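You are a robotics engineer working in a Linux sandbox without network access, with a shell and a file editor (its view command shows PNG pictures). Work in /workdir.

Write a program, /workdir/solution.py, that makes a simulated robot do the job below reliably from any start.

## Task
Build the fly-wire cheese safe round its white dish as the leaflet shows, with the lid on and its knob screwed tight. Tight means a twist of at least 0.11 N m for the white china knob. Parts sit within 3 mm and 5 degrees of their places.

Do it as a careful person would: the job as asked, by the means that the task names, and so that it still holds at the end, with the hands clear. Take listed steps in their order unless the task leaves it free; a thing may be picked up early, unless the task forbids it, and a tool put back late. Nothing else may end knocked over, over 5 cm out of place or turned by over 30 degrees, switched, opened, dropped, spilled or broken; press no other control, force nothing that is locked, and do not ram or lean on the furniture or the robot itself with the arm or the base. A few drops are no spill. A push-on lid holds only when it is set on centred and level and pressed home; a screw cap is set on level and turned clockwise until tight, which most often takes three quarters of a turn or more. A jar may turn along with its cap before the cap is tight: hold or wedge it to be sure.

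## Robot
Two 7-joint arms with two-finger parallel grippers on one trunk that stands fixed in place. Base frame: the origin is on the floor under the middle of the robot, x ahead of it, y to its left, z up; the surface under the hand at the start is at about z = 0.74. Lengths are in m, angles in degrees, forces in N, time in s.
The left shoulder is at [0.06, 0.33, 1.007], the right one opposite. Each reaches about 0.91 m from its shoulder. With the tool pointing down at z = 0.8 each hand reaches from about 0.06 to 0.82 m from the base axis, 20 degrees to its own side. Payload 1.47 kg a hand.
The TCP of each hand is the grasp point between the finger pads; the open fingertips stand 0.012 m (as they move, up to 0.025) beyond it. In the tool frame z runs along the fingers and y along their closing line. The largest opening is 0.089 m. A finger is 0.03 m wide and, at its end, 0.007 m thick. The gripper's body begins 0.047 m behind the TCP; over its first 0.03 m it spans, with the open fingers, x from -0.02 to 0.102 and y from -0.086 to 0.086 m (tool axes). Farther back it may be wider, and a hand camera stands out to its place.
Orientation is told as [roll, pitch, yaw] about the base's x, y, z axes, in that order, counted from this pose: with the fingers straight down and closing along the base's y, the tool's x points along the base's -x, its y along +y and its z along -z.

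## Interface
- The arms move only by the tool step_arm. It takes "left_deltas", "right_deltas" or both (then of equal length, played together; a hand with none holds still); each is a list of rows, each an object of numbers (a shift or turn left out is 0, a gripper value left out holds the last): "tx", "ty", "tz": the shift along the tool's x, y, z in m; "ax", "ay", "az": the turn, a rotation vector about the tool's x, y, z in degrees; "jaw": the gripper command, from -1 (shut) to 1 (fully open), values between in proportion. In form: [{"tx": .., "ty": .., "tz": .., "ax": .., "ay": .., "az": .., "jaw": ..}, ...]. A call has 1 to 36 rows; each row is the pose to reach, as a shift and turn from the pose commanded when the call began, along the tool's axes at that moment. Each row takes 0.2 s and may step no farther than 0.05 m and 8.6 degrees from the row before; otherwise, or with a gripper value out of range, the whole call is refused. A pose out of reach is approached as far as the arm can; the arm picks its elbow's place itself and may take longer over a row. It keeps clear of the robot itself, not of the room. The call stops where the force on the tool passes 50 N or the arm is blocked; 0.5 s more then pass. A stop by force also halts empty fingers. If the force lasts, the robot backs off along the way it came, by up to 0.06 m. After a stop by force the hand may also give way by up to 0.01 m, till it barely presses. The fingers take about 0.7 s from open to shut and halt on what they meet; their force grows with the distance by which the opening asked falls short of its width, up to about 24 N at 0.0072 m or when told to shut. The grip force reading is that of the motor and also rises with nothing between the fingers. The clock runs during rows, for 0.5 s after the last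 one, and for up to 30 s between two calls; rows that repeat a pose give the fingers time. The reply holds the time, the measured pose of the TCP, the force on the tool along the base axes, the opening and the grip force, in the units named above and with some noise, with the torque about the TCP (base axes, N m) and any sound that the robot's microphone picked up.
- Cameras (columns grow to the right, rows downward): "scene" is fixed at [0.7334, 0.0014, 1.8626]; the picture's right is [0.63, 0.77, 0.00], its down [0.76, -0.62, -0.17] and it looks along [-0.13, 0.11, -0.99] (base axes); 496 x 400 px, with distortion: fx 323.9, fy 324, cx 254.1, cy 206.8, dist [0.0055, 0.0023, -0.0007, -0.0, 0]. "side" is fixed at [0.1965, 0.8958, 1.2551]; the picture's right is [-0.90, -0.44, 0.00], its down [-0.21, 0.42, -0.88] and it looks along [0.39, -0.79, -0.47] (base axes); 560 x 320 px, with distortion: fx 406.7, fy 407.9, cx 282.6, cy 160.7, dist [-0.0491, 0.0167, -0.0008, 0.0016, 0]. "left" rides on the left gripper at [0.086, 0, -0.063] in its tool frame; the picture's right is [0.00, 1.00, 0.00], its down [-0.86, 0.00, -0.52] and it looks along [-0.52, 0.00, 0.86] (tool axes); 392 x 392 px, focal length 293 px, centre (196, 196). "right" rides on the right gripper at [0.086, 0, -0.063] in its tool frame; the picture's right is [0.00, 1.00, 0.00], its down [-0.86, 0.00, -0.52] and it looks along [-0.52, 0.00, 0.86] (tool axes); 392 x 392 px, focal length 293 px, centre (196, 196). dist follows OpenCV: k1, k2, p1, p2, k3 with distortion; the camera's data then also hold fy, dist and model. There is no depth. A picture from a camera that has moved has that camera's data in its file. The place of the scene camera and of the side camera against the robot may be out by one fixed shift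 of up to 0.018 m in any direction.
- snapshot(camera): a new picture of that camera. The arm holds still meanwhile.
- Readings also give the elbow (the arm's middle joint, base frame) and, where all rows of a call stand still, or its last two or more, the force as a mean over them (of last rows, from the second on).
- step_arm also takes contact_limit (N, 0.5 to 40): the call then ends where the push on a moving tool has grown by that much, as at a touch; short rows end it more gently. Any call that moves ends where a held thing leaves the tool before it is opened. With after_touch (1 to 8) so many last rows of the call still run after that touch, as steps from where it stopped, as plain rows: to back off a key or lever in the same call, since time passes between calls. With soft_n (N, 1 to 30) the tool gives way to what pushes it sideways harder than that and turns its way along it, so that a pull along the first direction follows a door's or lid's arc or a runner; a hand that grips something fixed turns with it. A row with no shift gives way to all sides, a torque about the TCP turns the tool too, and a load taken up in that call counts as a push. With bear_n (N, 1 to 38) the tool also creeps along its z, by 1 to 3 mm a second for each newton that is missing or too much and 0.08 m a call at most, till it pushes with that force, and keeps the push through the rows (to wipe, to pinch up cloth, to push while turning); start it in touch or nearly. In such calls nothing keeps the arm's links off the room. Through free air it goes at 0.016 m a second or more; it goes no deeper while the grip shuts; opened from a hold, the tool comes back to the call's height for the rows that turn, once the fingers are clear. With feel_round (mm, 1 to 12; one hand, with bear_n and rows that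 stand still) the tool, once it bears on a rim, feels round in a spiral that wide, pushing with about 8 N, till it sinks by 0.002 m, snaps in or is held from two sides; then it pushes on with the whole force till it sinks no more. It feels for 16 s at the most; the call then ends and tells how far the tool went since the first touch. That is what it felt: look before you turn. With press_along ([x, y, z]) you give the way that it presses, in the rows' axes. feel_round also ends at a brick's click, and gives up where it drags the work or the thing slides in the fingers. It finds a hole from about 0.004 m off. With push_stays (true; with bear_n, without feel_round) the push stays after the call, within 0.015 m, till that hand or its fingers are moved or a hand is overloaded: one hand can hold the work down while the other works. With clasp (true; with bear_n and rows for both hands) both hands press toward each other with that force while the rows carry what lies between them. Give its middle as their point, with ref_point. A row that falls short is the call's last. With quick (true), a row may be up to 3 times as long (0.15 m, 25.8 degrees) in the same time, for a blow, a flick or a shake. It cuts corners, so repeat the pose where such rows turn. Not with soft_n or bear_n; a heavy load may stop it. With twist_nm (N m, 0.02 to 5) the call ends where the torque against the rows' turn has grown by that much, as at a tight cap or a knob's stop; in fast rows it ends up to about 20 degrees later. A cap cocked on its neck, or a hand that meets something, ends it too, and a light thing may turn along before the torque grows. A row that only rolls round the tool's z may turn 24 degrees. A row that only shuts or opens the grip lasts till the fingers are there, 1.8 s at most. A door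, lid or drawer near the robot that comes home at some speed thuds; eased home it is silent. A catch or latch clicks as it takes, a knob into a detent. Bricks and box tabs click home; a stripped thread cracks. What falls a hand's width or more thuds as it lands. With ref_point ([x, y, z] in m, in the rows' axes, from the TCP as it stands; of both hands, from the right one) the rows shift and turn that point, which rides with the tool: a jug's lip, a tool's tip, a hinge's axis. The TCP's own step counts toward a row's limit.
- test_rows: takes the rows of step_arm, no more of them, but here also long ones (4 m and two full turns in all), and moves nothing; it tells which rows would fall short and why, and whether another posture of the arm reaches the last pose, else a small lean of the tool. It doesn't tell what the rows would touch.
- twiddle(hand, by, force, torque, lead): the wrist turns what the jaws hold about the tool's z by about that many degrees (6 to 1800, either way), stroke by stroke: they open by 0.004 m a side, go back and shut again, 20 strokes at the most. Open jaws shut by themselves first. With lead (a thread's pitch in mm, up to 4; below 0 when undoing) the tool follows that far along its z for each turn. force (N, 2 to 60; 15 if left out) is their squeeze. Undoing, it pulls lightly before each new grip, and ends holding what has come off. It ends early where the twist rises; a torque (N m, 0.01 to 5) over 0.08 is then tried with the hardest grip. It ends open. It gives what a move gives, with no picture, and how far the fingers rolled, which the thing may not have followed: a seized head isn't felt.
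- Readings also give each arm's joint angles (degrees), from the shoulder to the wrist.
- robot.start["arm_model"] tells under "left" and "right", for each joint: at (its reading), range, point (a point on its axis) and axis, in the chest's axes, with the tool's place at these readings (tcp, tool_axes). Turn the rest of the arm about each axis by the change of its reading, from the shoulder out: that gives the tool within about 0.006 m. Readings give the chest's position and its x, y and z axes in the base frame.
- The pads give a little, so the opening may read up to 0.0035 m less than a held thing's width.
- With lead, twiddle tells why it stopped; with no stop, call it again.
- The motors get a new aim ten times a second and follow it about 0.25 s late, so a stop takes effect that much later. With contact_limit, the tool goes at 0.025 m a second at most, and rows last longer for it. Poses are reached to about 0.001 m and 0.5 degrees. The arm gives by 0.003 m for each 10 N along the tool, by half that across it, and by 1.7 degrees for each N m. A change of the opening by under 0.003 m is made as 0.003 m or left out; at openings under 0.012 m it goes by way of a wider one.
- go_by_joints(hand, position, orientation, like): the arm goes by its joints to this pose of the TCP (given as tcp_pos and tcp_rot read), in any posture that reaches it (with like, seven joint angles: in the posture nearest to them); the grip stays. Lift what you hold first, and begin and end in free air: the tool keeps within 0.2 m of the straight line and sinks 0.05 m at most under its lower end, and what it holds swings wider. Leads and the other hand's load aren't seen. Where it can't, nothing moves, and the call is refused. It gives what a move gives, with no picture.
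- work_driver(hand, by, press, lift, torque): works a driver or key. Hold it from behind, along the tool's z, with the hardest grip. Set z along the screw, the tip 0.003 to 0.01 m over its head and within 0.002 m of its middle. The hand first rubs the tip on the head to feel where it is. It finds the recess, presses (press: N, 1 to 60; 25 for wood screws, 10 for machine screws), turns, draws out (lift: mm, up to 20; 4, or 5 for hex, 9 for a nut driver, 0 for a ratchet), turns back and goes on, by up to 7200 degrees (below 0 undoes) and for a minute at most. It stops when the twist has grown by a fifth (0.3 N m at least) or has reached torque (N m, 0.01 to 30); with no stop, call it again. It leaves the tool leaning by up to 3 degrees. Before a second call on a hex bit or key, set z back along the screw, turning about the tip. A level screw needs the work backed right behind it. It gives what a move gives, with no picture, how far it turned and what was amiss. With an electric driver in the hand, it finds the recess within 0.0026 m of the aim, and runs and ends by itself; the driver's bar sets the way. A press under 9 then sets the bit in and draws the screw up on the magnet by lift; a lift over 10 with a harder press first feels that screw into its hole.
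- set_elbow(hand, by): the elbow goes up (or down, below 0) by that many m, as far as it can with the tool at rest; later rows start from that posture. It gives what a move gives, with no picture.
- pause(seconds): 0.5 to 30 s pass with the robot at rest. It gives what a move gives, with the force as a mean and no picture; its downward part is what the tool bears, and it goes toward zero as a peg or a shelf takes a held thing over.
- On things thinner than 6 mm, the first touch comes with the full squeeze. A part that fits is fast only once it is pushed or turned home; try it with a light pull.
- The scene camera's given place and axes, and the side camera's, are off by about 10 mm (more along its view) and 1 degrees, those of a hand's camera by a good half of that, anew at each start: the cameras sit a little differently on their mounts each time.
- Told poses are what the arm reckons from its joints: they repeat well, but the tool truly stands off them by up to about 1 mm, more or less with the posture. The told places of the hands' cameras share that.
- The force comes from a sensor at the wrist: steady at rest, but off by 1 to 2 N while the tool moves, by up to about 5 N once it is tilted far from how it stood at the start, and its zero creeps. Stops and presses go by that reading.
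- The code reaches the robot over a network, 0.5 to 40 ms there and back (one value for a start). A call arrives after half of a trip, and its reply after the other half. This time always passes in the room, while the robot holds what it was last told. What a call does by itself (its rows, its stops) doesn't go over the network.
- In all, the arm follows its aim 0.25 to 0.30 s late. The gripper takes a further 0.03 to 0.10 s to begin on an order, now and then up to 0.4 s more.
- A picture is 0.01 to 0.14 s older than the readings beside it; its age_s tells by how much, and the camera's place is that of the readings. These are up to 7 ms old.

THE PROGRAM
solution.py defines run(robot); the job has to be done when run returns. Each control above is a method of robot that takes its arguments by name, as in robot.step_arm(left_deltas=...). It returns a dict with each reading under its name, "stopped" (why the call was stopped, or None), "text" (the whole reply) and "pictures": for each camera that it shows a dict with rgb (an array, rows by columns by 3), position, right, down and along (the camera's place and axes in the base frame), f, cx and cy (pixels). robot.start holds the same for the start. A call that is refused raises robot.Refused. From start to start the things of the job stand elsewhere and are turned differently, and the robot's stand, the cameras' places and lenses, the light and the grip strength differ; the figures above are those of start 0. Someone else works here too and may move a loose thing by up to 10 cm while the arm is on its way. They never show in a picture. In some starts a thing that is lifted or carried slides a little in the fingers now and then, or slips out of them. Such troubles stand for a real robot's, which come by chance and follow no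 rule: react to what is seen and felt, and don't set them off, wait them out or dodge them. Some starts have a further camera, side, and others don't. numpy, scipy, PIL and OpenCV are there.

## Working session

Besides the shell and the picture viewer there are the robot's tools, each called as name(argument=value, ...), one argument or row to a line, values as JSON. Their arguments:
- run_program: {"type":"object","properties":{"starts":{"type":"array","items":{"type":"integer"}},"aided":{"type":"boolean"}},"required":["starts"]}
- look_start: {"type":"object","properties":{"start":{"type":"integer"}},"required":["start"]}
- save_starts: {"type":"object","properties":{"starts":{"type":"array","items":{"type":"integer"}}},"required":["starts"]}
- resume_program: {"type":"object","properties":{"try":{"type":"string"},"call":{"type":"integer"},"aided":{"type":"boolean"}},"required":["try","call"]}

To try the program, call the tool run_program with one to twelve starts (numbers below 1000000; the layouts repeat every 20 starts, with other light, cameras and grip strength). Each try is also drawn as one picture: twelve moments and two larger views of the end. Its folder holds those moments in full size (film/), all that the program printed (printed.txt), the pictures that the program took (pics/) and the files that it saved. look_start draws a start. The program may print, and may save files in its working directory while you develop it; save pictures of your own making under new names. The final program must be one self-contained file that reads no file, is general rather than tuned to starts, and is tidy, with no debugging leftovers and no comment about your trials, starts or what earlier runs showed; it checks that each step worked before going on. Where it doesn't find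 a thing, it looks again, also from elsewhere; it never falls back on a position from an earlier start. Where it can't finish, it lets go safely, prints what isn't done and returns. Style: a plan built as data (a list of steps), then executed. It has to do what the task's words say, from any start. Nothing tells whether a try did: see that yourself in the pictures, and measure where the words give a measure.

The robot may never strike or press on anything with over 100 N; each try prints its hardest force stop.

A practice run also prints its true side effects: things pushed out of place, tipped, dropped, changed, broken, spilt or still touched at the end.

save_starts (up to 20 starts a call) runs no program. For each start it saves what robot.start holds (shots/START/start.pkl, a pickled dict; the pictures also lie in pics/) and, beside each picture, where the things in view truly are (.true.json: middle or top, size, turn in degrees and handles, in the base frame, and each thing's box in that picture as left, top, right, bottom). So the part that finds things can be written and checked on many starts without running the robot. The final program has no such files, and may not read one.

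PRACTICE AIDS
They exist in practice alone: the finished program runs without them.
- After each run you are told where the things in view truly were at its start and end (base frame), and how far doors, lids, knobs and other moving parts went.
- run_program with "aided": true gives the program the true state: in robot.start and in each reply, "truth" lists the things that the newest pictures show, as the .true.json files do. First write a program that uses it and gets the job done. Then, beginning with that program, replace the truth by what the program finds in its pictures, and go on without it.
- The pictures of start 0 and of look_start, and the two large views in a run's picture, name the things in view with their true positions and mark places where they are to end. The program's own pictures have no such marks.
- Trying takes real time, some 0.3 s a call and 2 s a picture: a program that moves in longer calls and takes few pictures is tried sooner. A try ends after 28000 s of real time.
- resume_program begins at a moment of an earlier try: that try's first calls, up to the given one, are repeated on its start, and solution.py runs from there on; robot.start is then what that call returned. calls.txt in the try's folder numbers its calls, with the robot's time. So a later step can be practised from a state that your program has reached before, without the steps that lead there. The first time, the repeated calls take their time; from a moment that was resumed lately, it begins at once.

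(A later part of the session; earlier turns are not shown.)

View /workdir/runs/078_start164/film.png

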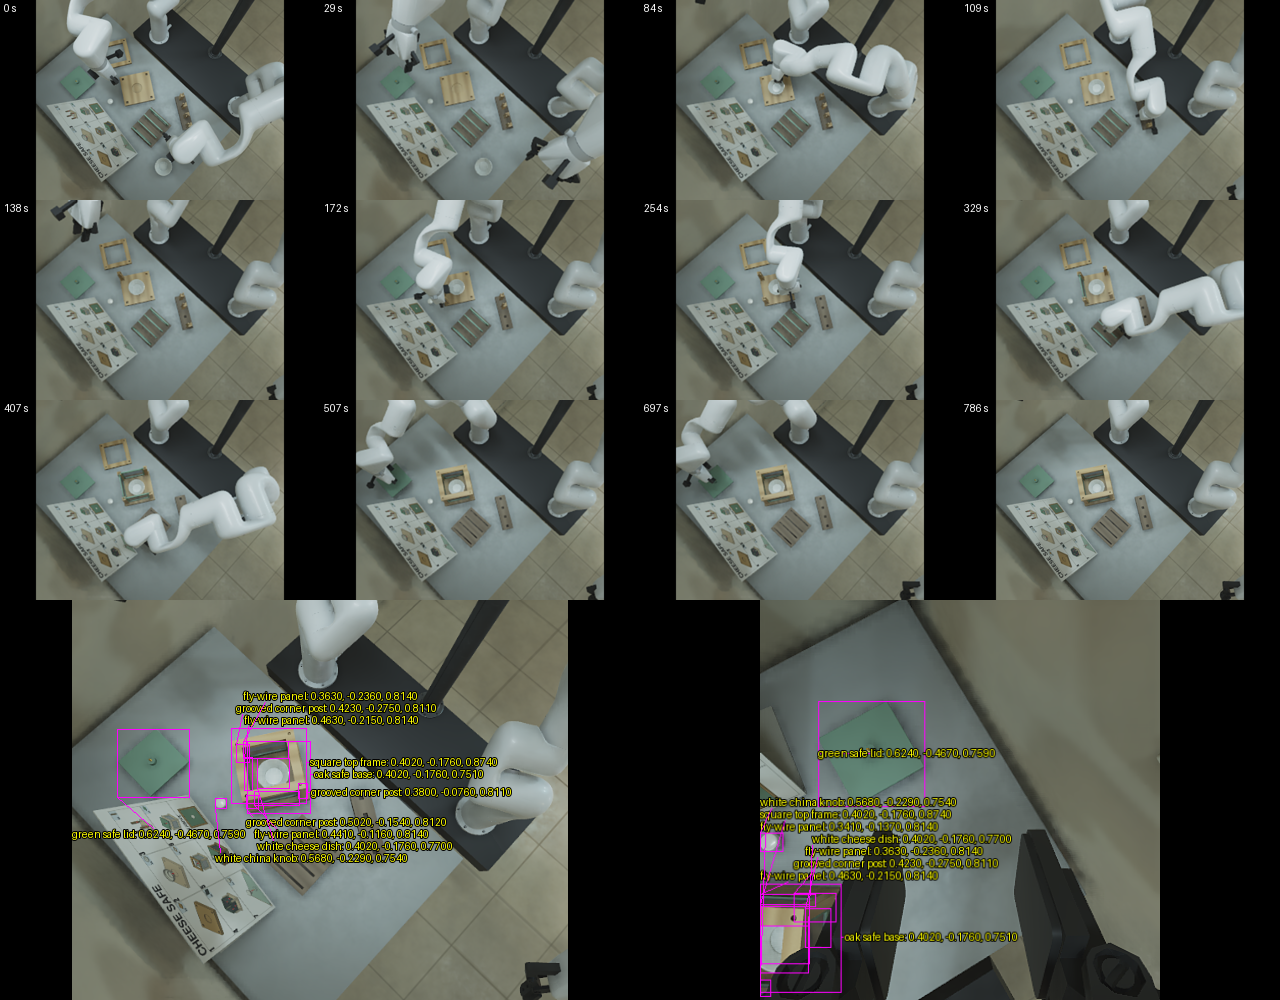

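```bash
cd /workdir && sed -n 520,1000p solution.py
```

```text
            score = 0
            for layer, kernel in stencils([(shape, pose(yaw=yaw) @ place) for shape, place in things]).items():
                if layer not in maps:
                    maps[layer] = self.likeness(*layer)
                score = score + cv2.filter2D(maps[layer], -1, kernel, borderType=cv2.BORDER_CONSTANT)
            best_yaw[score > best] = yaw
            best = np.maximum(best, score)
        found, best = [], np.where(self.table, best, -1)
        for _ in range(count):
            at = np.unravel_index(best.argmax(), best.shape)
            found.append((best[at], pose(*GRID[at], best_yaw[at])))
            best[np.linalg.norm(GRID - GRID[at], axis=2) < 0.03] = -1
        return found

    def sightings(self, thing):
        """Level poses, at any height over the table, at which a part's colour and outline show best."""
        self.leave_out_floor()
        half = KIT.get(thing.kind, 360) / 2
        found = [(score, spot @ pose(z=level)) for level in np.arange(0, 0.16, 0.025)
                 for score, spot in self.candidates([(thing.shape, pose(z=level))], np.arange(-half, half + 1, 6))]
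        for _, spot in sorted(found, key=lambda candidate: -candidate[0])[:3]:
            yield from [spot, spot @ pose(yaw=180)] if thing.kind == "lying_post" else [spot]


def stencils(things):
    """For each colour and height in a group's top view, a filter that weighs its patch against the brim round it."""
    tops = sorted(((corners[:, 2].max(), shape.colour, corners[:, :2]) for shape, place in things
                   for corners in shape.corners(place)), key=lambda top: top[0])
    half = int(max(np.abs(outline).max() for _, _, outline in tops) / CELL) + 5
    layers, labels = [], np.full((2 * half + 1, 2 * half + 1), -1, np.int32)
    for height, colour, outline in tops:
        layer = colour, round(height / 0.015) * 0.015
        layers += [layer] * (layer not in layers)
        hull = cv2.convexHull(np.rint((outline[:, ::-1] / CELL + half) * 16).astype(np.int32))
        cv2.fillConvexPoly(labels, hull, layers.index(layer), shift=4)
    filters, total = {}, 0.0
    for i, layer in enumerate(layers):
        patch = labels == i
        alike = np.isin(labels, [j for j, other in enumerate(layers) if other[0] == layer[0]])
        brim = cv2.dilate(patch.astype(np.uint8), np.ones((9, 9))) * ~alike
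        if brim.any() and layer[1] < 0.2:
            weight = min(patch.sum(), brim.sum())
            filters[layer], total = (patch / patch.sum() - brim / brim.sum()) * weight, total + weight
    return {layer: np.float32(kernel / total) for layer, kernel in filters.items()}


# --------------------------------------------------------------------------- reach and clearance

SHOULDERS = {"left": np.array([0.06, 0.33, 1.007]), "right": np.array([0.06, -0.33, 1.007])}
SENSES = {"left": np.array([-1, 1, -1, 1, -1, 1, -1]), "right": np.ones(7)}
LINKS = [(0, 0, 0), (0, 0, 0.293), (0.0525, 0, 0), (-0.0775, 0, 0.3425), (0, 0, 0), (-0.076, 0, 0.097), (0, 0, 0.15)]
LINK_RADII = (0.085, 0.085, 0.12, 0.11, 0.085, 0.085, 0.05)
DOWN = np.diag([-1.0, 1.0, -1.0, 1.0])
MOUNT, FOCAL = pose(0.086, 0, -0.063, 90, 0, -31.15), 293
PARKING = (0, -42, 0, 125, 0, 60, 0)


def turns(axis, angles):
    """The 4 x 4 matrices of turns about one axis."""
    cos, sin = np.cos(np.radians(angles)), np.sin(np.radians(angles))
    i, j = (axis + 1) % 3, (axis + 2) % 3
    out = np.tile(np.eye(4), (len(cos), 1, 1))
    out[:, i, i] = out[:, j, j] = cos
    out[:, j, i], out[:, i, j] = sin, -sin
    return out


def link_frames(side, joints):
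    """The frame at the end of each link for rows of joint angles; the last one is the tool's."""
    frames = [pose(*SHOULDERS[side])]
    for i, angles in enumerate((np.atleast_2d(joints) * SENSES[side]).T):
        frames.append(frames[-1] @ turns(2 - i % 2, angles) @ pose(*LINKS[i]))
    return frames[1:-1] + [frames[-1] @ pose(yaw=180)]


def solve(side, tools):
    """Elbow-up joint angles for poses of the tool, and the reach to spare (below 0: out of reach)."""
    tools = np.reshape(tools, (-1, 4, 4))
    along = tools[:, :3, 2]
    flange = tools[:, :3, 3] - (LINKS[5][2] + LINKS[6][2]) * along - SHOULDERS[side]
    upper, fore = np.hypot(LINKS[2][0], LINKS[1][2]), np.hypot(LINKS[3][0], LINKS[3][2])
    forearm = unit(flange * (1, 1, 0))
    for _ in range(14):
        wrist = flange + LINKS[5][0] * unit(forearm - (forearm * along).sum(1, keepdims=True) * along)
        span = np.linalg.norm(wrist, axis=1)
        heading, slope = np.arctan2(wrist[:, 1], wrist[:, 0]), np.arccos(wrist[:, 2] / span)
        bends = [np.arccos(np.clip((a * a + span * span - b * b) / (2 * a * span), -1, 1))
                 for a, b in ((upper, fore), (fore, upper))]
        lift = slope - bends[0] - np.arctan2(LINKS[2][0], LINKS[1][2])
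        dip = slope + bends[1] - np.arctan2(LINKS[3][0], LINKS[3][2])
        before, forearm = forearm, np.c_[np.sin(dip) * np.cos(heading), np.sin(dip) * np.sin(heading), np.cos(dip)]
    joints = np.degrees(np.c_[heading, lift, 0 * lift, dip - lift, np.zeros((len(tools), 3))])
    rest = (turns(2, joints[:, 0]) @ turns(1, np.degrees(dip))).transpose(0, 2, 1) @ tools
    joints[:, 4:] = np.degrees(np.c_[np.arctan2(rest[:, 1, 2], rest[:, 0, 2]), np.arccos(np.clip(rest[:, 2, 2], -1, 1)),
                                     np.arctan2(-rest[:, 2, 1], rest[:, 2, 0])])
    within = ((np.abs(joints) < (100, 100, 1, 165, 100, 150, 160)).all(1) & (joints[:, 5] > 20)
              & (np.linalg.norm(forearm - before, axis=1) < 0.01))
    return joints * SENSES[side], np.where(within, upper + fore - span, -1.0)


def strain(joints, spare):
    """A cost for postures near the arm's limits."""
    limits = np.maximum(np.abs(joints) - (70, 70, 0, 140, 30, 120, 130), 0).sum(1) + np.maximum(40 - joints[:, 5], 0)
    return limits / 40 + np.maximum(0.03 - spare, 0) / 0.02


def hand_balls(opening):
    """Balls (x, y, z, radius) that fill the hand with its camera and the box opposite, in the tool's frame."""
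    tip, half = fingertip(opening), opening / 2
    balls = [(0, 0, -0.18, 0.05), (0, 0, -0.235, 0.055),
             (0.088, 0, -0.08, 0.028), (0.055, 0, -0.11, 0.016), (-0.04, 0, -0.1, 0.028)]
    for sign in (-1, 1):
        balls += [(x, sign * (half + 0.0035), tip - z, 0.0035)
                  for x in (-0.0125, 0, 0.0125) for z in (0.0035, 0.013, 0.026)]
        balls += [(x, sign * (half + 0.008), tip - z, 0.008) for x in (-0.008, 0.008) for z in (0.026, 0.04)]
        balls += [(0, sign * (half + 0.018), tip - 0.058, 0.018), (0, sign * (half / 2 + 0.037), -0.062, 0.025),
                  (0, sign * 0.02, -0.085, 0.035), (0, sign * 0.015, -0.125, 0.04)]
    return np.array(balls)


def arm_balls(side, joints, riders):
    """The middles and radii of balls that fill the arm, and of `riders` on its tool, for rows of joint angles."""
    frames = link_frames(side, joints)
    shoulder, elbow, wrist, flange = (frames[i][:, :3, 3] for i in (0, 2, 3, 5))
    links = [a + (b - a) * t for a, b in ((shoulder, elbow), (elbow, wrist)) for t in (0.35, 0.7, 1.0)] + [flange]
    riding = riders[:, :3] @ frames[6][:, :3, :3].transpose(0, 2, 1) + frames[6][:, None, :3, 3]
    return np.concatenate([np.stack(links, 1), riding], 1), np.r_[LINK_RADII, riders[:, 3]]


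class Obstacles:
    """The blocks of (shape, pose) pairs."""

    def __init__(self, things):
        blocks = [(inverse(place @ pose(*middle)), half) for shape, place in things for middle, half in shape.blocks]
        self.backs = np.array([back[:3] for back, _ in blocks], np.float32).reshape(-1, 3, 4)
        self.halves = np.array([half for _, half in blocks], np.float32).reshape(-1, 3)

    def gaps(self, middles, radii):
        """The least gap to any block for each row of balls."""
        points = middles.astype(np.float32)
        least = np.full(points.shape[:2], 1.0, np.float32)
        for back, half in zip(self.backs, self.halves):
            over = np.abs(points @ back[:, :3].T + back[:, 3]) - half
            outside = np.maximum(over, 0)
            least = np.minimum(least, np.sqrt(np.einsum("ijk,ijk->ij", outside, outside)) + np.minimum(over.max(2), 0))
        return (least - radii).min(1)


def between(a, b, shares):
    """Poses on the straight way from a to b."""
    turn = Rotation.from_matrix(a[:3, :3].T @ b[:3, :3]).as_rotvec()
    out = np.tile(np.eye(4), (len(shares), 1, 1))
    out[:, :3, :3] = a[:3, :3] @ Rotation.from_rotvec(np.outer(shares, turn)).as_matrix()
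    out[:, :3, 3] = a[:3, 3] + np.outer(shares, b[:3, 3] - a[:3, 3])
    return out


def raised(side, tool, by):
    """The tool's pose lifted, and drawn toward the shoulder as far as its reach asks."""
    inward = unit((SHOULDERS[side] - tool[:3, 3]) * (1, 1, 0))
    tries = np.array([shifted(tool, by * UP + step * inward) for step in np.arange(0, 0.2, 0.005)])
    return tries[np.argmax(solve(side, tries)[1] > 0.008)]


def view_pose(mount, target, distance, heading, slant):
    """The tool's pose for a look at a point, from the side of `heading`, `slant` off the vertical."""
    return pose(*target, heading, slant) @ pose(0, 0, distance, -90, 0, 180) @ inverse(mount)


# ------------------------------------------------------------------------------------------ arms

class Arm:
    """One arm: its readings, the pose that it was last told to take and its camera's place on the tool.

    Poses of the tool that have led to trouble in the present step are `shunned`.
    """

    def __init__(self, robot, side):
        self.robot, self.side, self.mount = robot, side, MOUNT
        self.parking, self.shunned = np.array(PARKING, float), []
        self.read(robot.start)
        self.aim = self.place

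    def read(self, reply):
        roll, pitch, yaw = reply[self.side + "_tcp_rot"]
        self.place = pose(*reply[self.side + "_tcp_pos"], yaw, pitch, roll) @ DOWN
        self.joints, self.force, self.torque = (np.array(reply[f"{self.side}_{name}"], float)
                                                for name in ("joint angles", "contact_force", "wrist_torque"))
        self.opening, self.stopped = reply[self.side + "_opening"], reply.get("stopped")

    @property
    def wrist(self):
        """The last joint's angle, counted about the tool's z."""
        return SENSES[self.side][6] * self.joints[6]

    def play(self, rows, goal, **options):
        """Plays rows that lead to `goal`; tells whether they ran to their end."""
        self.read(self.robot.step_arm(**{self.side + "_deltas": rows}, **options))
        arrived = not self.stopped and "bear_n" not in options and apart(self.place, goal)[0] < 0.005
        self.aim = goal if arrived else self.place
        return arrived

    def slide(self, goal, step=0.02, turn=6.0, **options):
        """Moves straight to a pose; tells whether it got there."""
        way = inverse(self.aim) @ goal
        twist = Rotation.from_matrix(way[:3, :3]).as_rotvec(degrees=True)
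        count = int(np.clip(np.ceil(max(np.linalg.norm(way[:3, 3]) / step, np.linalg.norm(twist) / turn)), 1, 36))
        rows = [dict(zip(("tx", "ty", "tz", "ax", "ay", "az"), map(float, np.r_[way[:3, 3], twist] * (i + 1) / count)))
                for i in range(count)]
        return self.play(rows, goal, **options)

    def roll(self, angle, step, sink=0.0, **options):
        """Turns about the tool's z while it advances along it."""
        count = max(1, int(np.ceil(abs(angle) / step)))
        rows = [{"az": float(angle * (i + 1) / count), "tz": float(sink * (i + 1) / count)} for i in range(count)]
        return self.play(rows, self.aim @ pose(z=sink, yaw=angle), **options)

    def bear(self, force, way=None, **options):
        """Presses straight down, and meanwhile stands still or moves by `way`."""
        rows = [{}] * 8
        if way is not None:
            shifts = np.linspace(0, way @ self.aim[:3, :3], min(37, 2 + int(np.linalg.norm(way) / 0.007)))
            rows = [dict(zip(("tx", "ty", "tz"), shift)) for shift in shifts[1:].tolist()]
        self.play(rows, self.aim, bear_n=force, press_along=(-self.aim[2, :3]).tolist(), **options)

    def swing(self, joints, halvings=3):
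        """Goes to a posture by the joints; a refused way is halved, and at last done in rows. Tells if it got there."""
        goal = link_frames(self.side, joints)[-1][0]
        angles = Rotation.from_matrix((goal @ DOWN)[:3, :3]).as_euler("xyz", degrees=True)
        for _ in range(3):
            try:
                self.read(self.robot.go_by_joints(hand=self.side, position=goal[:3, 3].tolist(),
                                                  orientation=angles.tolist(), like=list(map(float, joints))))
            except self.robot.Refused:
                if halvings:
                    return all(self.swing(stage, halvings - 1) for stage in ((self.joints + joints) / 2, joints))
                return self.slide(goal) and np.abs(self.joints - joints).max() < 30
            arrived = not self.stopped and apart(self.place, goal)[0] < 0.01
            self.aim = goal if arrived else self.place
            if not arrived or np.abs(self.joints - joints).max() < 15:
                break
        return arrived

    def jaws(self, opening):
        self.play([{"jaw": float(np.clip(2 * opening / WIDEST - 1, -1, 1))}] * 2, self.aim)

    def rest(self, seconds=0.5):
        self.read(self.robot.pause(seconds=seconds))

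    def snapshot(self):
        self.rest()
        return self.robot.snapshot(camera=self.side)["pictures"][self.side]


# ----------------------------------------------------------------------------- how parts are held

class Handling:
    """How a kind of part is gripped and where it belongs.

    `pinches` are the tool's poses, in the part's frame, at the point that the pads close on; the TCP is
    `depth` behind it. The tool may take `tilts` about its closing line, each with a shift of that point;
    those listed as `upright` hold it nearest to upright when the part stands.
    The jaws come `opening` wide and read `width` on the part, which may then sit off by `slack`.
    Its `seats` are poses on the part of kind `holder`, at any of its `turns`; it meets them `entry` above.
    """

    def __init__(self, pinches, depth, tilts, opening, width, slack, holder=None, seats=(), entry=0.0, turns=(0,),
                 upright=(0,)):
        self.depth, self.opening, self.width, self.slack = depth, opening, width, np.array(slack)
        self.holder, self.seats, self.entry = holder, list(seats), entry
        self.turns = np.array([pose(yaw=yaw) for yaw in turns])
        ways = [pose(yaw=flip) @ pose(*tilts[tilt], pitch=tilt) @ pose(z=-depth) for flip in (0, 180) for tilt in tilts]
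        self.grips = np.array([pinch @ way for pinch, way in product(pinches, ways)])
        tilts = np.resize(list(tilts), len(self.grips))
        self.upright = np.isin(tilts, upright)
        # A tilt that brings the camera over the part shows less of it.
        self.costs = (tilts / 25) ** 2 + np.maximum(tilts, 0) / 12


def about(pinch, step, end=360):
    """A pinch turned about the part's upright axis."""
    return [pose(yaw=yaw) @ pinch @ DOWN for yaw in range(0, end, step)]


def both_ways(rises):
    """Tilts to either side, each with the rise that keeps the finger's corner clear."""
    return {sign * tilt: (0, 0, -rise) for tilt, rise in rises.items() for sign in (1, -1)}


QUARTERS, ANY_WAY, STRAIGHT = range(0, 360, 90), range(0, 360, 30), {0: (0, 0, 0)}
HANDLING = {
    "base": Handling(about(pose(0, -0.0583, 0.0167), 90), 0.0213, STRAIGHT, 0.075, 0.0597, [0] * 6),
    "dish": Handling(about(pose(0, -0.0415, 0.017, roll=20), 20), 0.0253, STRAIGHT, 0.022, 0.0072,
                     [0.002, 0.001, 0.003, 2, 2, 3], "base", [pose(z=BASE_TOP - RECESS_DEPTH)], RECESS_DEPTH, ANY_WAY),
    "post": Handling(about(pose(z=0.094), 90, 180), 0.006, both_ways({0: 0, 20: 0, 35: 0}), 0.035, 0.02,
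                     [0.0005, 0.0002, 0.003, 0.3, 2, 0.3],
                     "base", [pose(yaw=yaw) @ pose(-PITCH, -PITCH, BASE_TOP) for yaw in QUARTERS], TENON),
    "lying_post": Handling([pose(x, 0, 0.01) @ DOWN for x in (-0.04, -0.02, 0, 0.02, 0.04)], 0.018,
                           both_ways({0: 0, 22: 0.004, 45: 0.0075, 58: 0.008}), 0.032, 0.02,
                           [0.003, 0.0002, 0.002, 0.3, 2, 0.5], entry=RACK_ENTRY, upright=(45, 58)),
    "panel": Handling(about(pose(z=0.096), 360), 0.006, {-t: (0.008 + 0.0008 * t, 0, 0) for t in (0, 8, 15, 22, 30)},
                      0.025, 0.006, [0, 0.0002, 0.003, 0, 0.5, 0.2],
                      "base", [pose(yaw=yaw) @ pose(0, -PITCH, BASE_TOP) for yaw in QUARTERS], POST_LENGTH, (0, 180)),
    "lying_panel": Handling(about(pose(0, -PANEL_HEIGHT / 2, 0.003, roll=90), 180), 0.009,
                            {0: (0.008, 0, 0), -15: (0.02, 0, 0), -30: (0.045, 0, 0.002), -45: (0.058, 0, 0.006),
                             -60: (0.062, 0, 0.012)}, 0.025, 0.006, [0.002, 0.0002, 0.003, 0, 1, 0.2],
                            entry=RACK_ENTRY, turns=(0, 180), upright=(0, -15, -30, -45, -60)),
    "frame": Handling(about(pose(0, -0.0725, 0.0075), 90), 0.02, both_ways({0: 0, 20: 0.003}), 0.04, 0.025,
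                      [0.001, 0.0003, 0.003, 0.4, 2, 1], "base", [pose(z=BASE_TOP + POST_LENGTH)], PEG, QUARTERS),
    "lid": Handling(about(pose(z=0.0215), 30, 180), 0.02, both_ways({0: 0, 20: 0.004, 30: 0.005}), 0.04, 0.024,
                    [0.0015, 0.0002, 0.003, 2, 2, 0.5], "frame", [pose(z=FRAME_TOP - PLUG)], PLUG, QUARTERS),
    "knob": Handling(about(pose(z=0.019), 30, 180), 0.01, both_ways({0: 0, 20: 0.004, 35: 0.005, 50: 0.006}),
                     0.05, 0.0316, [0.001, 0.0002, 0.003, 0, 2, 1.5],
                     "lid", [pose(z=BOSS_TOP + 0.0063)], 0.005, ANY_WAY),
}
# How the shut fingers may bear on the top of a part that lies flat.
PRESSES = Handling(about(np.eye(4), 30, 180), fingertip(0), both_ways({0: 0, 15: 0.004, 30: 0.007}), 0, 0, [0] * 6)


# --------------------------------------------------------------------------------- what is known

class Thing:
    """A thing and its pose on what holds it: another thing, an arm or, with None, the table."""

    def __init__(self, kind, holder=None, local=None):
        self.kind, self.shape, self.holder, self.local = kind, SHAPES[kind], holder, local
        self.rack, self.seat, self.fallen = holder, None, False

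    @property
    def place(self):
        return self.local if self.holder is None else self.holder.place @ self.local

    def put(self, holder, place):
        self.holder, self.local = holder, place if holder is None else inverse(holder.place) @ place
        self.fallen = False

    def become(self, kind):
        self.kind, self.shape = kind, SHAPES[kind]

    def right(self):
        """Takes a toppled part as its upright self again."""
        if self.kind != self.name:
            self.local = self.local @ TOPPLED[self.name]
            self.become(self.name)

    @property
    def name(self):
        """Its kind when it stands upright."""
        return self.kind.removeprefix("lying_")

    def chain(self):
        """This thing and what bears it, down to an arm or None."""
        return [self] + (self.holder.chain() if isinstance(self.holder, Thing) else [self.holder])

    @property
    def root(self):
        return self.chain()[-2]


def pairs(things, origin=np.eye(4)):
    return [(thing.shape, inverse(origin) @ thing.place) for thing in things]


# What stands on the table, in the order of the search, and the turn after which it looks the same.
KIT = {"base": 90, "frame": 90, "lid": 90, "panel_rack": 180, "post_rack": 180, "leaflet": 36, "dish": 0, "knob": 0}
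ON_TABLE = np.array([0.003, 0.003, 0, 1.5, 0, 0])
IN_SEAT = np.array([0.001, 0.001, 0.0015, 1, 1, 1])
IN_RACK = np.array([0.001, 0.0005, 0, 0.5, 1, 3])
ASKEW = np.array([0.0025, 0.0025, 0.003, 2, 2.5, 2.5])


class Scene:
    """The arms, the things and the wall, as far as they are known."""

    def __init__(self, robot):
        self.arms = [Arm(robot, side) for side in ("left", "right")]
        self.things = [Thing(kind) for kind in KIT]
        for kind, slots in SLOTS.items():
            self.things += [Thing(kind, self.one(kind + "_rack"), slot) for slot in slots]
        self.table, self.wall, self.homes, self.calibrated = None, -1.0, {}, False

    def all(self, kind):
        return [thing for thing in self.things if thing.kind == kind]

    def one(self, kind):
        return self.all(kind)[0]

    def group(self, holder):
        """A thing with all that it bears, or all that an arm holds."""
        return [thing for thing in self.things if holder in thing.chain()]

    def standing(self, without=()):
        return [thing for thing in self.group(None) if thing.root.local is not None and thing not in without]

    def other(self, arm):
        return self.arms[1 - self.arms.index(arm)]

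    def room(self):
        """The table, the plate that the arms stand on and the wall beside them, with the switch on the wall."""
        low, high = np.array(self.table or [(0.2, -1.0), (1.2, 1.0)])
        room = Shape("table").block(*(high - low) / 2 + 0.008, TABLE - 0.5, TABLE - 0.003, *(low + high) / 2)
        room.block(0.19, 0.45, TABLE - 0.05, TABLE - 0.003)
        room.block(1.5, 0.2, 0, 2, y=self.wall - 0.2).block(1.5, 0.2, 1.08, 1.22, y=self.wall - 0.185)
        return [(room, np.eye(4))]

    def obstacles(self, arm, without=(), more=()):
        other = self.other(arm)
        body = Shape("white").block(0.07, 0.07, TABLE, 1.08, *SHOULDERS[other.side][:2])
        middles, radii = arm_balls(other.side, other.parking, hand_balls(WIDEST))
        for (x, y, z), radius in zip(middles[0][radii > 0.02], radii[radii > 0.02]):
            body.block(radius, radius, z - radius, z + radius, x, y)
        return Obstacles(pairs(self.standing(without)) + self.room() + [(body, np.eye(4)), *more])

    def riders(self, arm):
        """Balls that fill the hand and what it holds, even if that slides down a little, in the tool's frame."""
        balls = [hand_balls(arm.opening)]
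        for (shape, place), sag in product(pairs(self.group(arm), arm.place), (0, 0.01)):
            points = carry(place @ pose(z=-sag), shape.skeleton())
            balls.append(np.c_[points, np.zeros(len(points))])
        return np.concatenate(balls)

    def gaps(self, arm, postures):
        """The least gap between an arm with its load and all else, for rows of joint angles."""
        return self.obstacles(arm).gaps(*arm_balls(arm.side, postures, self.riders(arm)))

    def look(self, arm):
        return Picture(arm.snapshot(), arm, self.group(arm))

    def cover(self, pictures, without):
        return {picture: pairs(self.standing(without)) + picture.hand(without) for picture in pictures}

    def measure(self, pictures, thing, doubt, pivot=None, search=True, by=None):
        """Fits a thing by moving it about `pivot` (in its holder's frame); it is judged `by` all that it bears."""
        judged, doubt = by or self.group(thing), np.asarray(doubt, float)
        pivot, rest = (thing.local, np.eye(4)) if pivot is None else (pivot, inverse(pivot) @ thing.local)

        def layout(x):
            move = np.zeros(6)
            move[doubt > 0] = x
            thing.local = pivot @ pose(*move) @ rest
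            return [(picture, picture.camera, *pair) for pair in pairs(judged) for picture in pictures]

        fit = Fit(layout, doubt[doubt > 0], self.cover(pictures, judged), search)
        layout(fit.x)
        return fit

    def confirm(self, pictures, thing, doubt, pivot=None, by=None, widths=(0, 1, 3), drops=(), sure=0.55):
        """Measures a thing, near its pose, more widely and lower by `drops`; if it is not there, it keeps its pose."""
        start, best, found = thing.local, 0.0, None
        for width, drop in [(width, 0.0) for width in widths] + [(1, drop) for drop in drops]:
            if best < 0.95:
                thing.local = start @ pose(z=-drop)
                fit = self.measure(pictures, thing, max(width, 1) * np.asarray(doubt), pivot, width > 0, by)
                better = fit.count > 12 and fit.support > best + 0.015 * width + 2 * drop
                if better and (fit.support > sure + 0.015 * width or (width < 2 and fit.nearness > 0.65)):
                    best, found = fit.support, thing.local
        thing.local = start if found is None else found
        return found is not None

    def by_arm(self, pictures, thing):
        """The pictures of the arm that is nearer to a thing, and those of the other."""
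        arms = sorted(self.arms, key=lambda arm: np.linalg.norm(SHOULDERS[arm.side] - thing.place[:3, 3]))
        return [[picture for picture in pictures if picture.arm is arm] for arm in arms]

    def confirm_piecemeal(self, pictures, rack):
        """Measures a rack and then each of its parts by itself, as these may lean in their slots."""
        racked = [part for part in self.group(rack) if part.rack is rack]
        if not (racked and self.confirm(pictures, rack, ON_TABLE, by=[rack], widths=(1,), sure=0.7)):
            return False
        for part in racked:
            self.confirm(pictures, part, IN_RACK)
        return self.confirm(pictures, rack, ON_TABLE)

    def stands(self, pictures, thing):
        """Measures a thing on the table in the pictures of the nearer arm, or else in those of the other."""
        views = self.by_arm(pictures, thing)
        return any(self.confirm(some, thing, ON_TABLE) for some in views) or self.confirm_piecemeal(views[0], thing)

    def search(self, pictures, roughly=False):
        """Measures all that stands on the table, and finds what is not where it was; tells what is missing."""
        roots = [thing for thing in self.things if thing.holder is None and not thing.fallen]
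```

```bash
cd /workdir && sed -n 1000,1420p solution.py
```

```text
        roots = [thing for thing in self.things if thing.holder is None and not thing.fallen]
        lost = [root for root in roots if root.local is None or not self.stands(pictures, root)]
        overview = Overview(pictures, pairs(thing for thing in self.standing() if thing.root not in lost))
        if self.table is None:
            self.table = GRID[overview.table].min(0)[:2], GRID[overview.table].max(0)[:2]
            self.wall = self.table[0][1] - 0.012
        missing = []
        for root in lost:
            before, half = root.local, KIT.get(root.kind, 360) / 2
            root.local = np.eye(4)
            yaws = np.arange(-half, half + 1, 3 if root.kind == "leaflet" else 6)
            yaws += 0 if before is None else yaw_of(before)
            for _, root.local in overview.candidates(pairs(self.group(root)), yaws):
                if roughly or root.kind == "leaflet" or self.stands(pictures, root):
                    overview.leave_out(pairs(self.group(root)))
                    if before is not None and apart(before, root.local)[0] > 0.02:
                        self.homes[root] = root.local
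                    break
            else:
                root.local = before
                if any(thing.kind in HANDLING for thing in self.group(root)):
                    missing.append(root.kind)
        return missing + [thing.kind for thing in self.things if thing.fallen and not self.find_fallen(pictures, thing)]

    def best_match(self, pictures, thing):
        """How well, and at which pose, a fallen part fits best; it may lie on other things or lean on them.

        A pose counts for more where it accounts for a patch of the part's colour that nothing else accounts for.
        """
        others, points, colour = self.standing([thing]), thing.shape.skeleton(), thing.shape.colour
        overviews = [Overview(pictures, pairs(other for other in others if other.shape.colour in colours))
                     for colours in (("paper", colour), ("paper",))]
        spots = [spot for overview in overviews for spot in overview.sightings(thing)]
        slotted = thing.rack if thing.kind in SLOTS else None
        around = Obstacles(pairs(other for other in others if other is not slotted) + self.room())
        alike = Obstacles(pairs(other for other in others if other.shape.colour == colour))
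        best, found = 0.0, thing.local
        for leans, lowest in (([(0, 0)], 0.0), (product((20, 40), range(0, 360, 45)), -0.15)):
            rises = np.arange(lowest, 0.2, 0.004)[:, None] * UP
            for (lean, heading), spot in product(leans, spots if best < 1.1 else []):
                start = spot @ pose(yaw=heading, pitch=lean) @ pose(yaw=-heading) @ pose(*-points.mean(0))
                clear = around.gaps(carry(start, points) + rises[:, None], 0) > 0
                thing.local = shifted(start, rises[clear.argmax()])
                for doubt in (2 * ASKEW, ASKEW):
                    fit = self.measure(self.by_arm(pictures, thing)[0], thing, doubt)
                placed = carry(thing.local, points)[None]
                middle = placed.mean(1)[None]
                possible = around.gaps(placed, 0)[0] > -0.008 and alike.gaps(middle, 0)[0] > 0.001
                fresh = overviews[0].likeness(colour, 0.0, 0.9 * placed + 0.1 * middle).mean()
                score = fit.support + min(fresh, 0.3)
                if possible and fit.count > 30 and fit.support > 0.65 and score > max(best, 0.9):
                    best, found = score, thing.local
        thing.local = found
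        return best, found

    def find_fallen(self, pictures, thing):
        """Looks for a fallen part, toppled or upright; tells if it is found."""
        matches = []
        for kind in ["lying_" + thing.name] * (thing.name in TOPPLED) + [thing.name]:
            if all(score < 1.18 for score, *_ in matches):
                thing.become(kind)
                matches.append((*self.best_match(pictures, thing), kind))
        score, thing.local, kind = max(matches, key=lambda match: match[0])
        thing.become(kind)
        gap = Obstacles(pairs(self.standing([thing]))).gaps(carry(thing.local, thing.shape.skeleton())[None], 0)[0]
        if score and gap > 0.005 and thing.local[2, 3] < TABLE + 0.008:
            thing.put(None, pose(*thing.local[:2, 3], TABLE, yaw_of(thing.local)))
            return self.stands(pictures, thing)
        return score > 0

    def calibrate(self, pictures, things=()):
        """Finds a camera's place on its tool from its pictures of the fingers and of flat things on the table."""
        arm, best = pictures[0].arm, None
        starts = [MOUNT @ pose(*shift) for shift in product((0, -0.006, 0.006), (0, -0.006, 0.006), (0, -0.008, 0.008))]
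        doubt = [0.001, 0.001, 0.001] if things else [0.003, 0.003, 0.005]
        for start in [arm.mount] * 3 if things else starts:
            def layout(x):
                moved = [(thing.shape, thing.place @ pose(dx, dy, 0, yaw))
                         for thing, (dx, dy, yaw) in zip(things, x[6:].reshape(-1, 3))]
                return [(picture, picture.tool @ start @ pose(*x[:6]), *pair)
                        for picture in pictures for pair in moved + [(picture.fingers, picture.tool)]]

            fit = Fit(layout, doubt + [0.4] * 3 + [0.003, 0.003, 2] * len(things), self.cover(pictures, things))
            if best is None or fit.merit > best.merit:
                best, arm.mount = fit, start @ pose(*fit.x[:6])
            if best.support > 0.85:
                return
            doubt = [2 * entry for entry in doubt] if things else doubt
        if best.support < 0.7:
            raise Trouble(f"the {arm.side} camera's pictures do not fit")


# -------------------------------------------------------------------------------- grips and ways

VIEW_BACK, HOVER, LIFT = 0.055, 0.025, 0.035
LEAST_GAP, LEAST_SPARE = 0.004, 0.006
# The cost of a pose that is only just possible, or that has led to trouble.
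DOUBTFUL = 25


def margin_cost(values, least):
    """Nothing for values over `least`, much for those a little under it, and infinite for the rest."""
    return np.select([values > least, values > least / 3], [0, DOUBTFUL], np.inf)


def effort(arm, stages, opening=0.0, obstacles=None):
    """The cost of each option, given as a row of the tool's poses; infinite if out of reach or in the way."""
    stages = np.stack(stages, -3)
    joints, spare = solve(arm.side, stages)
    cost = strain(joints, spare) + margin_cost(spare, LEAST_SPARE)
    for tool in arm.shunned:
        off = inverse(tool) @ stages.reshape(-1, 4, 4)
        cost += DOUBTFUL * ((np.linalg.norm(off[:, :3, 3], axis=1) < 0.02) & (np.trace(off, axis1=1, axis2=2) > 3.65))
    cost = cost.reshape(-1, stages.shape[-3]).max(1)
    joints = joints.reshape(len(cost), -1, 7)
    cost[np.ptp(joints, axis=1).max(1) > 60] = np.inf
    able = np.isfinite(cost)
    if obstacles is not None and able.any():
        gaps = obstacles.gaps(*arm_balls(arm.side, joints[able].reshape(-1, 7), hand_balls(opening)))
        gaps = gaps.reshape(able.sum(), -1).min(1)
        cost[able] += np.maximum(0.02 - gaps, 0) / 0.01 + margin_cost(gaps, LEAST_GAP)
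    return cost.reshape(stages.shape[:-3])


def grip_costs(scene, arm, thing, gone=(), more=()):
    """The cost of taking a thing by each of its grips, with some things gone and some more in the way."""
    how = HANDLING[thing.kind]
    tools = thing.place @ how.grips
    stages = [tools @ pose(z=-VIEW_BACK), tools, pose(z=LIFT) @ tools]
    return effort(arm, stages, how.opening, scene.obstacles(arm, [thing, *gone], more)) + how.costs


def least_grip_cost(scene, thing, gone=(), more=()):
    return min(grip_costs(scene, arm, thing, gone, more).min() for arm in scene.arms)


def seat_costs(scene, arm, thing, goals, locals_, entry):
    """The cost of setting a thing on each goal (rows) from each of its poses in the hand (columns)."""
    how = HANDLING[thing.kind]
    tools = pose(z=0.003) @ np.asarray(goals)[:, None] @ np.linalg.inv(locals_)
    stages = [pose(z=entry + HOVER) @ tools, tools, tools @ pose(z=-VIEW_BACK)]
    return effort(arm, stages, how.opening, scene.obstacles(arm, [thing]))


def choose(scene, thing, goals, upright=False, sliding=False):
    """The cost, arm and grip of the easiest way to bring a thing to one of the goals."""
    how, options = HANDLING[thing.kind], []
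    for arm in scene.arms:
        costs = np.where(upright & ~how.upright, np.inf, grip_costs(scene, arm, thing))
        able = np.isfinite(costs)
        if able.any() and sliding:
            tools = [place @ how.grips[able] for place in between(thing.place, goals[0], (0, 0.5, 1))]
            costs[able] += effort(arm, tools, how.opening, scene.obstacles(arm, scene.group(thing.root)))
        elif able.any():
            costs[able] += seat_costs(scene, arm, thing, goals, np.linalg.inv(how.grips[able]), how.entry).min(0)
        options.append((costs.min(), arm, how.grips[costs.argmin()]))
    return min(options, key=lambda option: option[0])


def lookout(scene, thing, tool, guides):
    """A pose at or somewhat above `tool` from which the camera sees enough of the guides past a held part."""
    arm, turn = thing.holder, pose(yaw=yaw_of(tool))
    shifts = carry(turn, [(0, 0, 0), *product((0, -0.02, 0.02, -0.04, 0.04), (0, -0.03, 0.03), (0.025, 0.06, 0.1))])
    tools = np.array([shifted(tool, shift) for shift in shifts])
    costs = effort(arm, [tools], arm.opening, scene.obstacles(arm)) + np.linalg.norm(shifts, axis=1) / 0.04
    costs[scene.gaps(arm, solve(arm.side, tools)[0]) < 0] = np.inf
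    for i in np.flatnonzero(np.isfinite(costs)):
        camera, sight = tools[i] @ arm.mount, np.zeros((2, 2))
        cover = pairs(scene.standing()) + [(finger_shape(arm.opening), tools[i]), (thing.shape, tools[i] @ thing.local)]
        for shape, place in pairs(guides):
            points, ways = shape.outline(carry(inverse(place), camera[:3, 3]), FOCAL)
            points, ways = carry(place, points), ways @ place[:3, :3].T
            seen = carry(inverse(camera), points)
            shown = (np.abs(seen[:, :2]) < 0.62 * seen[:, 2:]).all(1) & ~hidden(points, camera[:3, 3], cover)
            normals = unit(np.cross(ways, points - camera[:3, 3]))[shown, :2]
            sight += normals.T @ normals
        costs[i] += 20 / (np.linalg.eigvalsh(sight)[0] + 1)
    return tools[costs.argmin()]


def route(scene, arm, goal):
    """Postures by way of which the arm gets to a posture, clear of everything and, with a load, low."""
    obstacles, riders, loaded = scene.obstacles(arm), scene.riders(arm), bool(scene.group(arm))
    ends = np.array([arm.joints, goal])
    tools, end_gaps = link_frames(arm.side, ends)[-1], scene.gaps(arm, ends)
    if end_gaps[1] < -0.003:
        raise Trouble(f"there is no room where the {arm.side} arm is to go")

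    @cache
    def crowding(a, b):
        joints = np.linspace(a, b, 3 + int((np.abs(np.subtract(b, a)) * (1, 1, 1, 1, 0.5, 0.5, 0.3)).max() / 1.5))
        gaps = obstacles.gaps(*arm_balls(arm.side, joints, riders))
        off = np.linalg.norm(link_frames(arm.side, joints)[-1][:, None, :3, 3] - tools[:, :3, 3], axis=2)
        wanted = np.minimum(0.04, (end_gaps + 0.3 * off).min(1))
        clear = (gaps > np.minimum(0.008, (end_gaps - 0.002 + 0.1 * off).min(1))).all()
        return 200 * np.maximum(wanted - gaps, 0).max() if clear else np.inf

    def length(way):
        points = link_frames(arm.side, way)[-1][:, :3, 3]
        heights = (points[1:, 2] + points[:-1, 2]) / 2 - TABLE
        return len(way) + loaded * 100 * np.linalg.norm(np.diff(points, axis=0), axis=1) @ heights

    def above(tool):
        rises = (np.arange(0.82, 1.2, 0.025) if loaded else np.arange(0.88, 1.2, 0.06)) - tool[2, 3]
        postures = [solve(arm.side, raised(arm.side, tool, rise)) for rise in rises[rises > 0.02]]
        return [[]] + [[tuple(joints[0])] for joints, spare in postures if spare[0] > 0]

    best_cost, best = np.inf, None
    for aside in ((0, 0, 0), (-0.04, 0, 0), (0, 0.04, 0), (0, -0.04, 0), (0.04, 0, 0)):
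        choices = product(([], [PARKING]), *(above(shifted(tool, aside)) for tool in tools))
        ways = [[tuple(ends[0]), *up, *middle, *down, tuple(ends[1])] for middle, up, down in choices]
        for cost, way in sorted(zip(map(length, ways), ways), key=lambda option: option[0]):
            for a, b in zip(way, way[1:]):
                cost += crowding(a, b) if cost < best_cost else 0
            if cost < best_cost:
                best_cost, best = cost, way
        if best is not None:
            return np.array(best[1:])
    raise Trouble(f"no clear way was found for the {arm.side} arm")


def room_for(scene, thing, places, around):
    """The gap between a thing at each of these places and the table's edge or the (shape, pose) pairs around."""
    hx, hy, _ = thing.shape.corners(np.eye(4)).max((0, 1))
    footprint = np.array(list(product(spread(-hx, hx, 0.02), spread(-hy, hy, 0.02), [0.008])))
    points = footprint @ places[:, :3, :3].transpose(0, 2, 1) + places[:, None, :3, 3]
    borne = places[:, None, :2, 3] if thing.kind == "lying_panel" else points[..., :2]
    edge = np.minimum(borne - scene.table[0], scene.table[1] - borne).min((1, 2))
    return np.minimum(Obstacles(around).gaps(points, 0.0), edge + 0.005)


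def free_spots(scene, thing, near, reserved=()):
    """Places on the table with room for a part and well within reach, the best ones first."""
    yaws, step = (range(0, 360, 45), 0.03) if thing.kind == "lying_post" else ([yaw_of(near)], 0.012)
    spots = np.array([pose(x, y, TABLE, yaw) for x, y, yaw in product(*map(spread, *scene.table, (step, step)), yaws)])
    reach = np.min([np.linalg.norm(spots[:, :2, 3] - at[:2], axis=1) for at in SHOULDERS.values()], 0)
    gaps = room_for(scene, thing, spots, pairs(scene.standing([thing])) + list(reserved))
    costs = np.linalg.norm((spots - near)[:, :2, 3], axis=1) / 0.2 + np.maximum(np.abs(reach - 0.5) - 0.1, 0) / 0.03
    costs += np.where(gaps > 0.007, np.maximum(0.06 - gaps, 0) / 0.02 + 0.02 / np.maximum(gaps, 0.007), np.inf)
    return spots[np.argsort(costs)[:min(120, np.isfinite(costs).sum())]]


def ease_of_building(scene, places):
    """The cost of reaching all seats that are still free, with the base at each of these places."""
    total, offsets = np.zeros(len(places)), {"base": np.eye(4)}
    for kind, how in HANDLING.items():
        loose = [thing for thing in scene.all(kind) if thing.seat is None]
        if how.seats:
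            offsets[kind] = offsets[how.holder] @ how.seats[0]
        if how.seats and loose:
            side = min(SHOULDERS, key=lambda side: np.linalg.norm(SHOULDERS[side] - loose[0].place[:3, 3]))
            usable = how.upright | (kind != "knob")
            for seat in free_seats(scene, kind):
                goals = pose(z=how.entry + HOVER) @ places @ offsets[how.holder] @ how.seats[seat]
                joints, spare = solve(side, goals[:, None] @ how.grips[usable])
                costs = np.where(spare > LEAST_SPARE + 0.004, strain(joints, spare), 30).reshape(len(places), -1)
                total += (costs + how.costs[usable]).min(1)
    return total


def ease_of_fetching(scene, place, gone):
    """The cost of taking each part in its turn, past the safe as it will stand at this place."""
    total, gone, safe = 0.0, [scene.one("base"), scene.one("dish"), *gone], [(SHAPES["safe"], place)]
    for kind in ("post", "panel", "frame", "lid", "knob"):
        for thing in nearest_first([thing for thing in scene.all(kind) if thing not in gone]):
            total += min(12, least_grip_cost(scene, thing, gone, safe))
            gone.append(thing)
    return total


def nearest_first(things):
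    return sorted(things, key=lambda thing: min(np.linalg.norm(at - thing.place[:3, 3]) for at in SHOULDERS.values()))


def free_seats(scene, kind):
    return [i for i in range(len(HANDLING[kind].seats)) if all(thing.seat != i for thing in scene.all(kind))]


def free_slots(scene, thing):
    """The poses in which a part can be stood in its rack."""
    taken = [other.local for other in scene.things if other.holder is thing.rack]
    slots = [slot for slot in SLOTS[thing.name] if all(apart(slot, other)[0] > 0.01 for other in taken)]
    upright = np.array([slot @ pose(yaw=yaw) for slot in slots for yaw in QUARTERS[::1 + (thing.name == "panel")]])
    if thing.kind == thing.name:
        return upright
    return np.concatenate([upright @ inverse(TOPPLED[thing.name]) @ turn for turn in HANDLING[thing.kind].turns])


def slides(scene, thing, shifts, yaws, movable=()):
    """Places that a thing can slide to in a straight line, with their costs and the movable things in the way."""
    moves = np.array([(x, y, yaw) for x, y, yaw in product(shifts, shifts, yaws)])
    ways = np.array([[shifted(thing.place @ pose(yaw=share * yaw), (share * x, share * y, 0)) for x, y, yaw in moves]
                     for share in np.linspace(0, 1, 5)])

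    def crowding(things):
        gaps = np.array([room_for(scene, thing, places, pairs(things)) for places in ways])
        clear = (gaps > np.minimum(0.012, gaps[0] - 0.001)).all(0)
        return np.where(clear, np.maximum(0.04 - gaps[-1], 0) / 0.02, np.inf)

    costs = np.hypot(*moves.T[:2]) / 0.05 + np.abs(moves[:, 2]) / 20 + 3 * np.any(moves, axis=1)
    costs += crowding(scene.standing([*scene.group(thing), *movable]))
    ways, costs = ways[:, np.isfinite(costs)], costs[np.isfinite(costs)]
    hindrances = np.array([crowding([other]) for other in movable]).reshape(-1, len(costs))
    in_the_way = [[other for other, cost in zip(movable, column) if cost == np.inf] for column in hindrances.T]
    return ways[-1], costs + np.minimum(hindrances, 4).sum(0), in_the_way


def supposing(thing, place, test):
    """The outcome of a test with a thing supposed to lie at another place."""
    kept, thing.holder, thing.local = (thing.holder, thing.local), None, place
    outcome = test()
    thing.holder, thing.local = kept
    return outcome


def drag_goals(scene, thing):
    """Places to draw a lying part to, over what it lies on: near by for a post, over the table's edge for a panel."""
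    start, (near, right), (far, left) = pose(*thing.place[:2, 3], TABLE, yaw_of(thing.place)), *scene.table
    if thing.kind == "lying_post":
        ends = start[:2, 3] + list(product(spread(-0.12, 0.12, 0.02), repeat=2))
    else:
        ends = [(near + 0.02, y) for y in spread(right + 0.06, left - 0.06, 0.02)]
        ends += [(x, left - 0.02) for x in spread(near + 0.06, far - 0.06, 0.02)]
    around = [pair for pair in pairs(scene.standing([thing])) if room_for(scene, thing, start[None], [pair]) > -0.004]
    shifts = np.c_[ends - start[:2, 3], np.zeros(len(ends))]
    ways = np.array([[shifted(start, shift) for shift in part] for part in np.linspace(0, shifts, 12)])
    gaps = np.array([[room_for(scene, thing, pose(z=rise) @ way, around) for way in ways] for rise in (0, 0.02)]).min(0)
    costs = np.linalg.norm(shifts, axis=1) / 0.1 + np.maximum(0.04 - gaps[-1], 0) / 0.02
    costs[(gaps < np.minimum(0.005, gaps[0] - 0.002)).any(0)] = np.inf
    return [shifted(start, shifts[i]) for i in np.argsort(costs) if np.isfinite(costs[i])]


def choose_press(scene, thing, place):
    """The cost, arm and pose of the tool for the easiest way to press on a lying part and draw it to a place."""
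    top = pose(z=thing.shape.corners(np.eye(4))[..., 2].max())
    tools = pose(*(thing.place @ top)[:3, 3], yaw_of(thing.place)) @ PRESSES.grips
    stages = [pose(*shift) @ tools for shift in (VIEW_BACK * UP, *np.linspace(0, (place - thing.place)[:3, 3], 4))]
    stages, options = [pose(z=0.005) @ stage for stage in stages], []
    for arm in scene.arms:
        costs = effort(arm, stages, 0, scene.obstacles(arm, [thing])) + PRESSES.costs
        options.append((costs.min(), arm, tools[costs.argmin()]))
    return min(options, key=lambda option: option[0])


# ---------------------------------------------------------------------------------------- skills

def drive(scene, arm, joints):
    """Takes an arm to a posture by a clear way, and minds what it holds."""
    if np.abs(arm.joints - joints).max() > 1:
        for posture in route(scene, arm, joints):
            arrived = arm.swing(posture)
            check_hold(scene, arm)
            if not arrived:
                arm.shunned.append(link_frames(arm.side, joints)[-1][0])
                arm.slide(shifted(arm.aim, LIFT * UP), 0.006, contact_limit=5)
                raise Trouble(f"the {arm.side} arm did not get through")


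def park(scene, arm):
    """Takes an arm to where it waits, with the wrist turned so that a load is clear."""
    postures = arm.parking + np.outer((0, 70, -70, 140, -140), np.eye(7)[6])
    drive(scene, arm, postures[np.argmax(np.minimum(scene.gaps(arm, postures), 0.04))])


def travel(scene, arm, tool):
    """Takes an arm to a pose of its tool, with the other arm out of the way."""
    joints, spare = solve(arm.side, tool)
    if spare[0] < 0:
        raise Trouble(f"a place is out of the {arm.side} arm's reach")
    park(scene, scene.other(arm))
    if apart(arm.place, tool)[0] < 0.012 and np.abs(arm.joints - joints[0]).max() < 15:
        arm.slide(tool)
    else:
        drive(scene, arm, joints[0])


def held(scene, arm):
    return next((thing for thing in scene.things if thing.holder is arm), None)


def lose(thing):
    """Notes that a part has fallen and is to be looked for."""
    thing.put(None, pose(*thing.place[:2, 3], TABLE, yaw_of(thing.place)))
    thing.seat, thing.fallen = None, True


def check_hold(scene, arm):
    thing = held(scene, arm)
    if thing and arm.opening < HANDLING[thing.kind].width - 0.004:
        arm.jaws(HANDLING[thing.kind].opening)
        lose(thing)
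        raise Trouble(f"the {thing.kind} has slipped out of the fingers")


def survey_pictures(scene, arm, shift=(0.0, 0.0)):
    out, pictures = np.sign(SHOULDERS[arm.side][1]), []
    if not held(scene, arm):
        arm.jaws(WIDEST)
    for x, y, heading, slant in ((0.6, 0.28, 0, -5), (0.55, 0.05, -90, 0), (0.55, 0.27, 90, 0)):
        view = view_pose(MOUNT, (x + shift[0], (y + shift[1]) * out, TABLE), 0.55, heading * out, slant)
        if scene.gaps(arm, solve(arm.side, view)[0])[0] > 0.01:
            travel(scene, arm, view)
            pictures.append(scene.look(arm))
    return pictures


def survey(scene):
    """Looks over the table with both hands, again from elsewhere if need be, till all things are found."""
    for shift in ((0.0, 0.0), (-0.1, -0.03), (-0.02, 0.05)):
        views = [survey_pictures(scene, arm, shift) for arm in scene.arms]
        if not scene.calibrated:
            for pictures in views:
                scene.calibrate(pictures)
            scene.search(sum(views, []), roughly=True)
            for pictures in views:
                scene.calibrate(pictures, [scene.one(kind) for kind in ("base", "frame", "lid")])
            scene.calibrated = True
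            turn_parking_outward(scene)
        missing = scene.search(sum(views, []))
        if not missing:
            scene.homes = {thing: thing.local for thing in scene.things if thing.holder is None} | scene.homes
```

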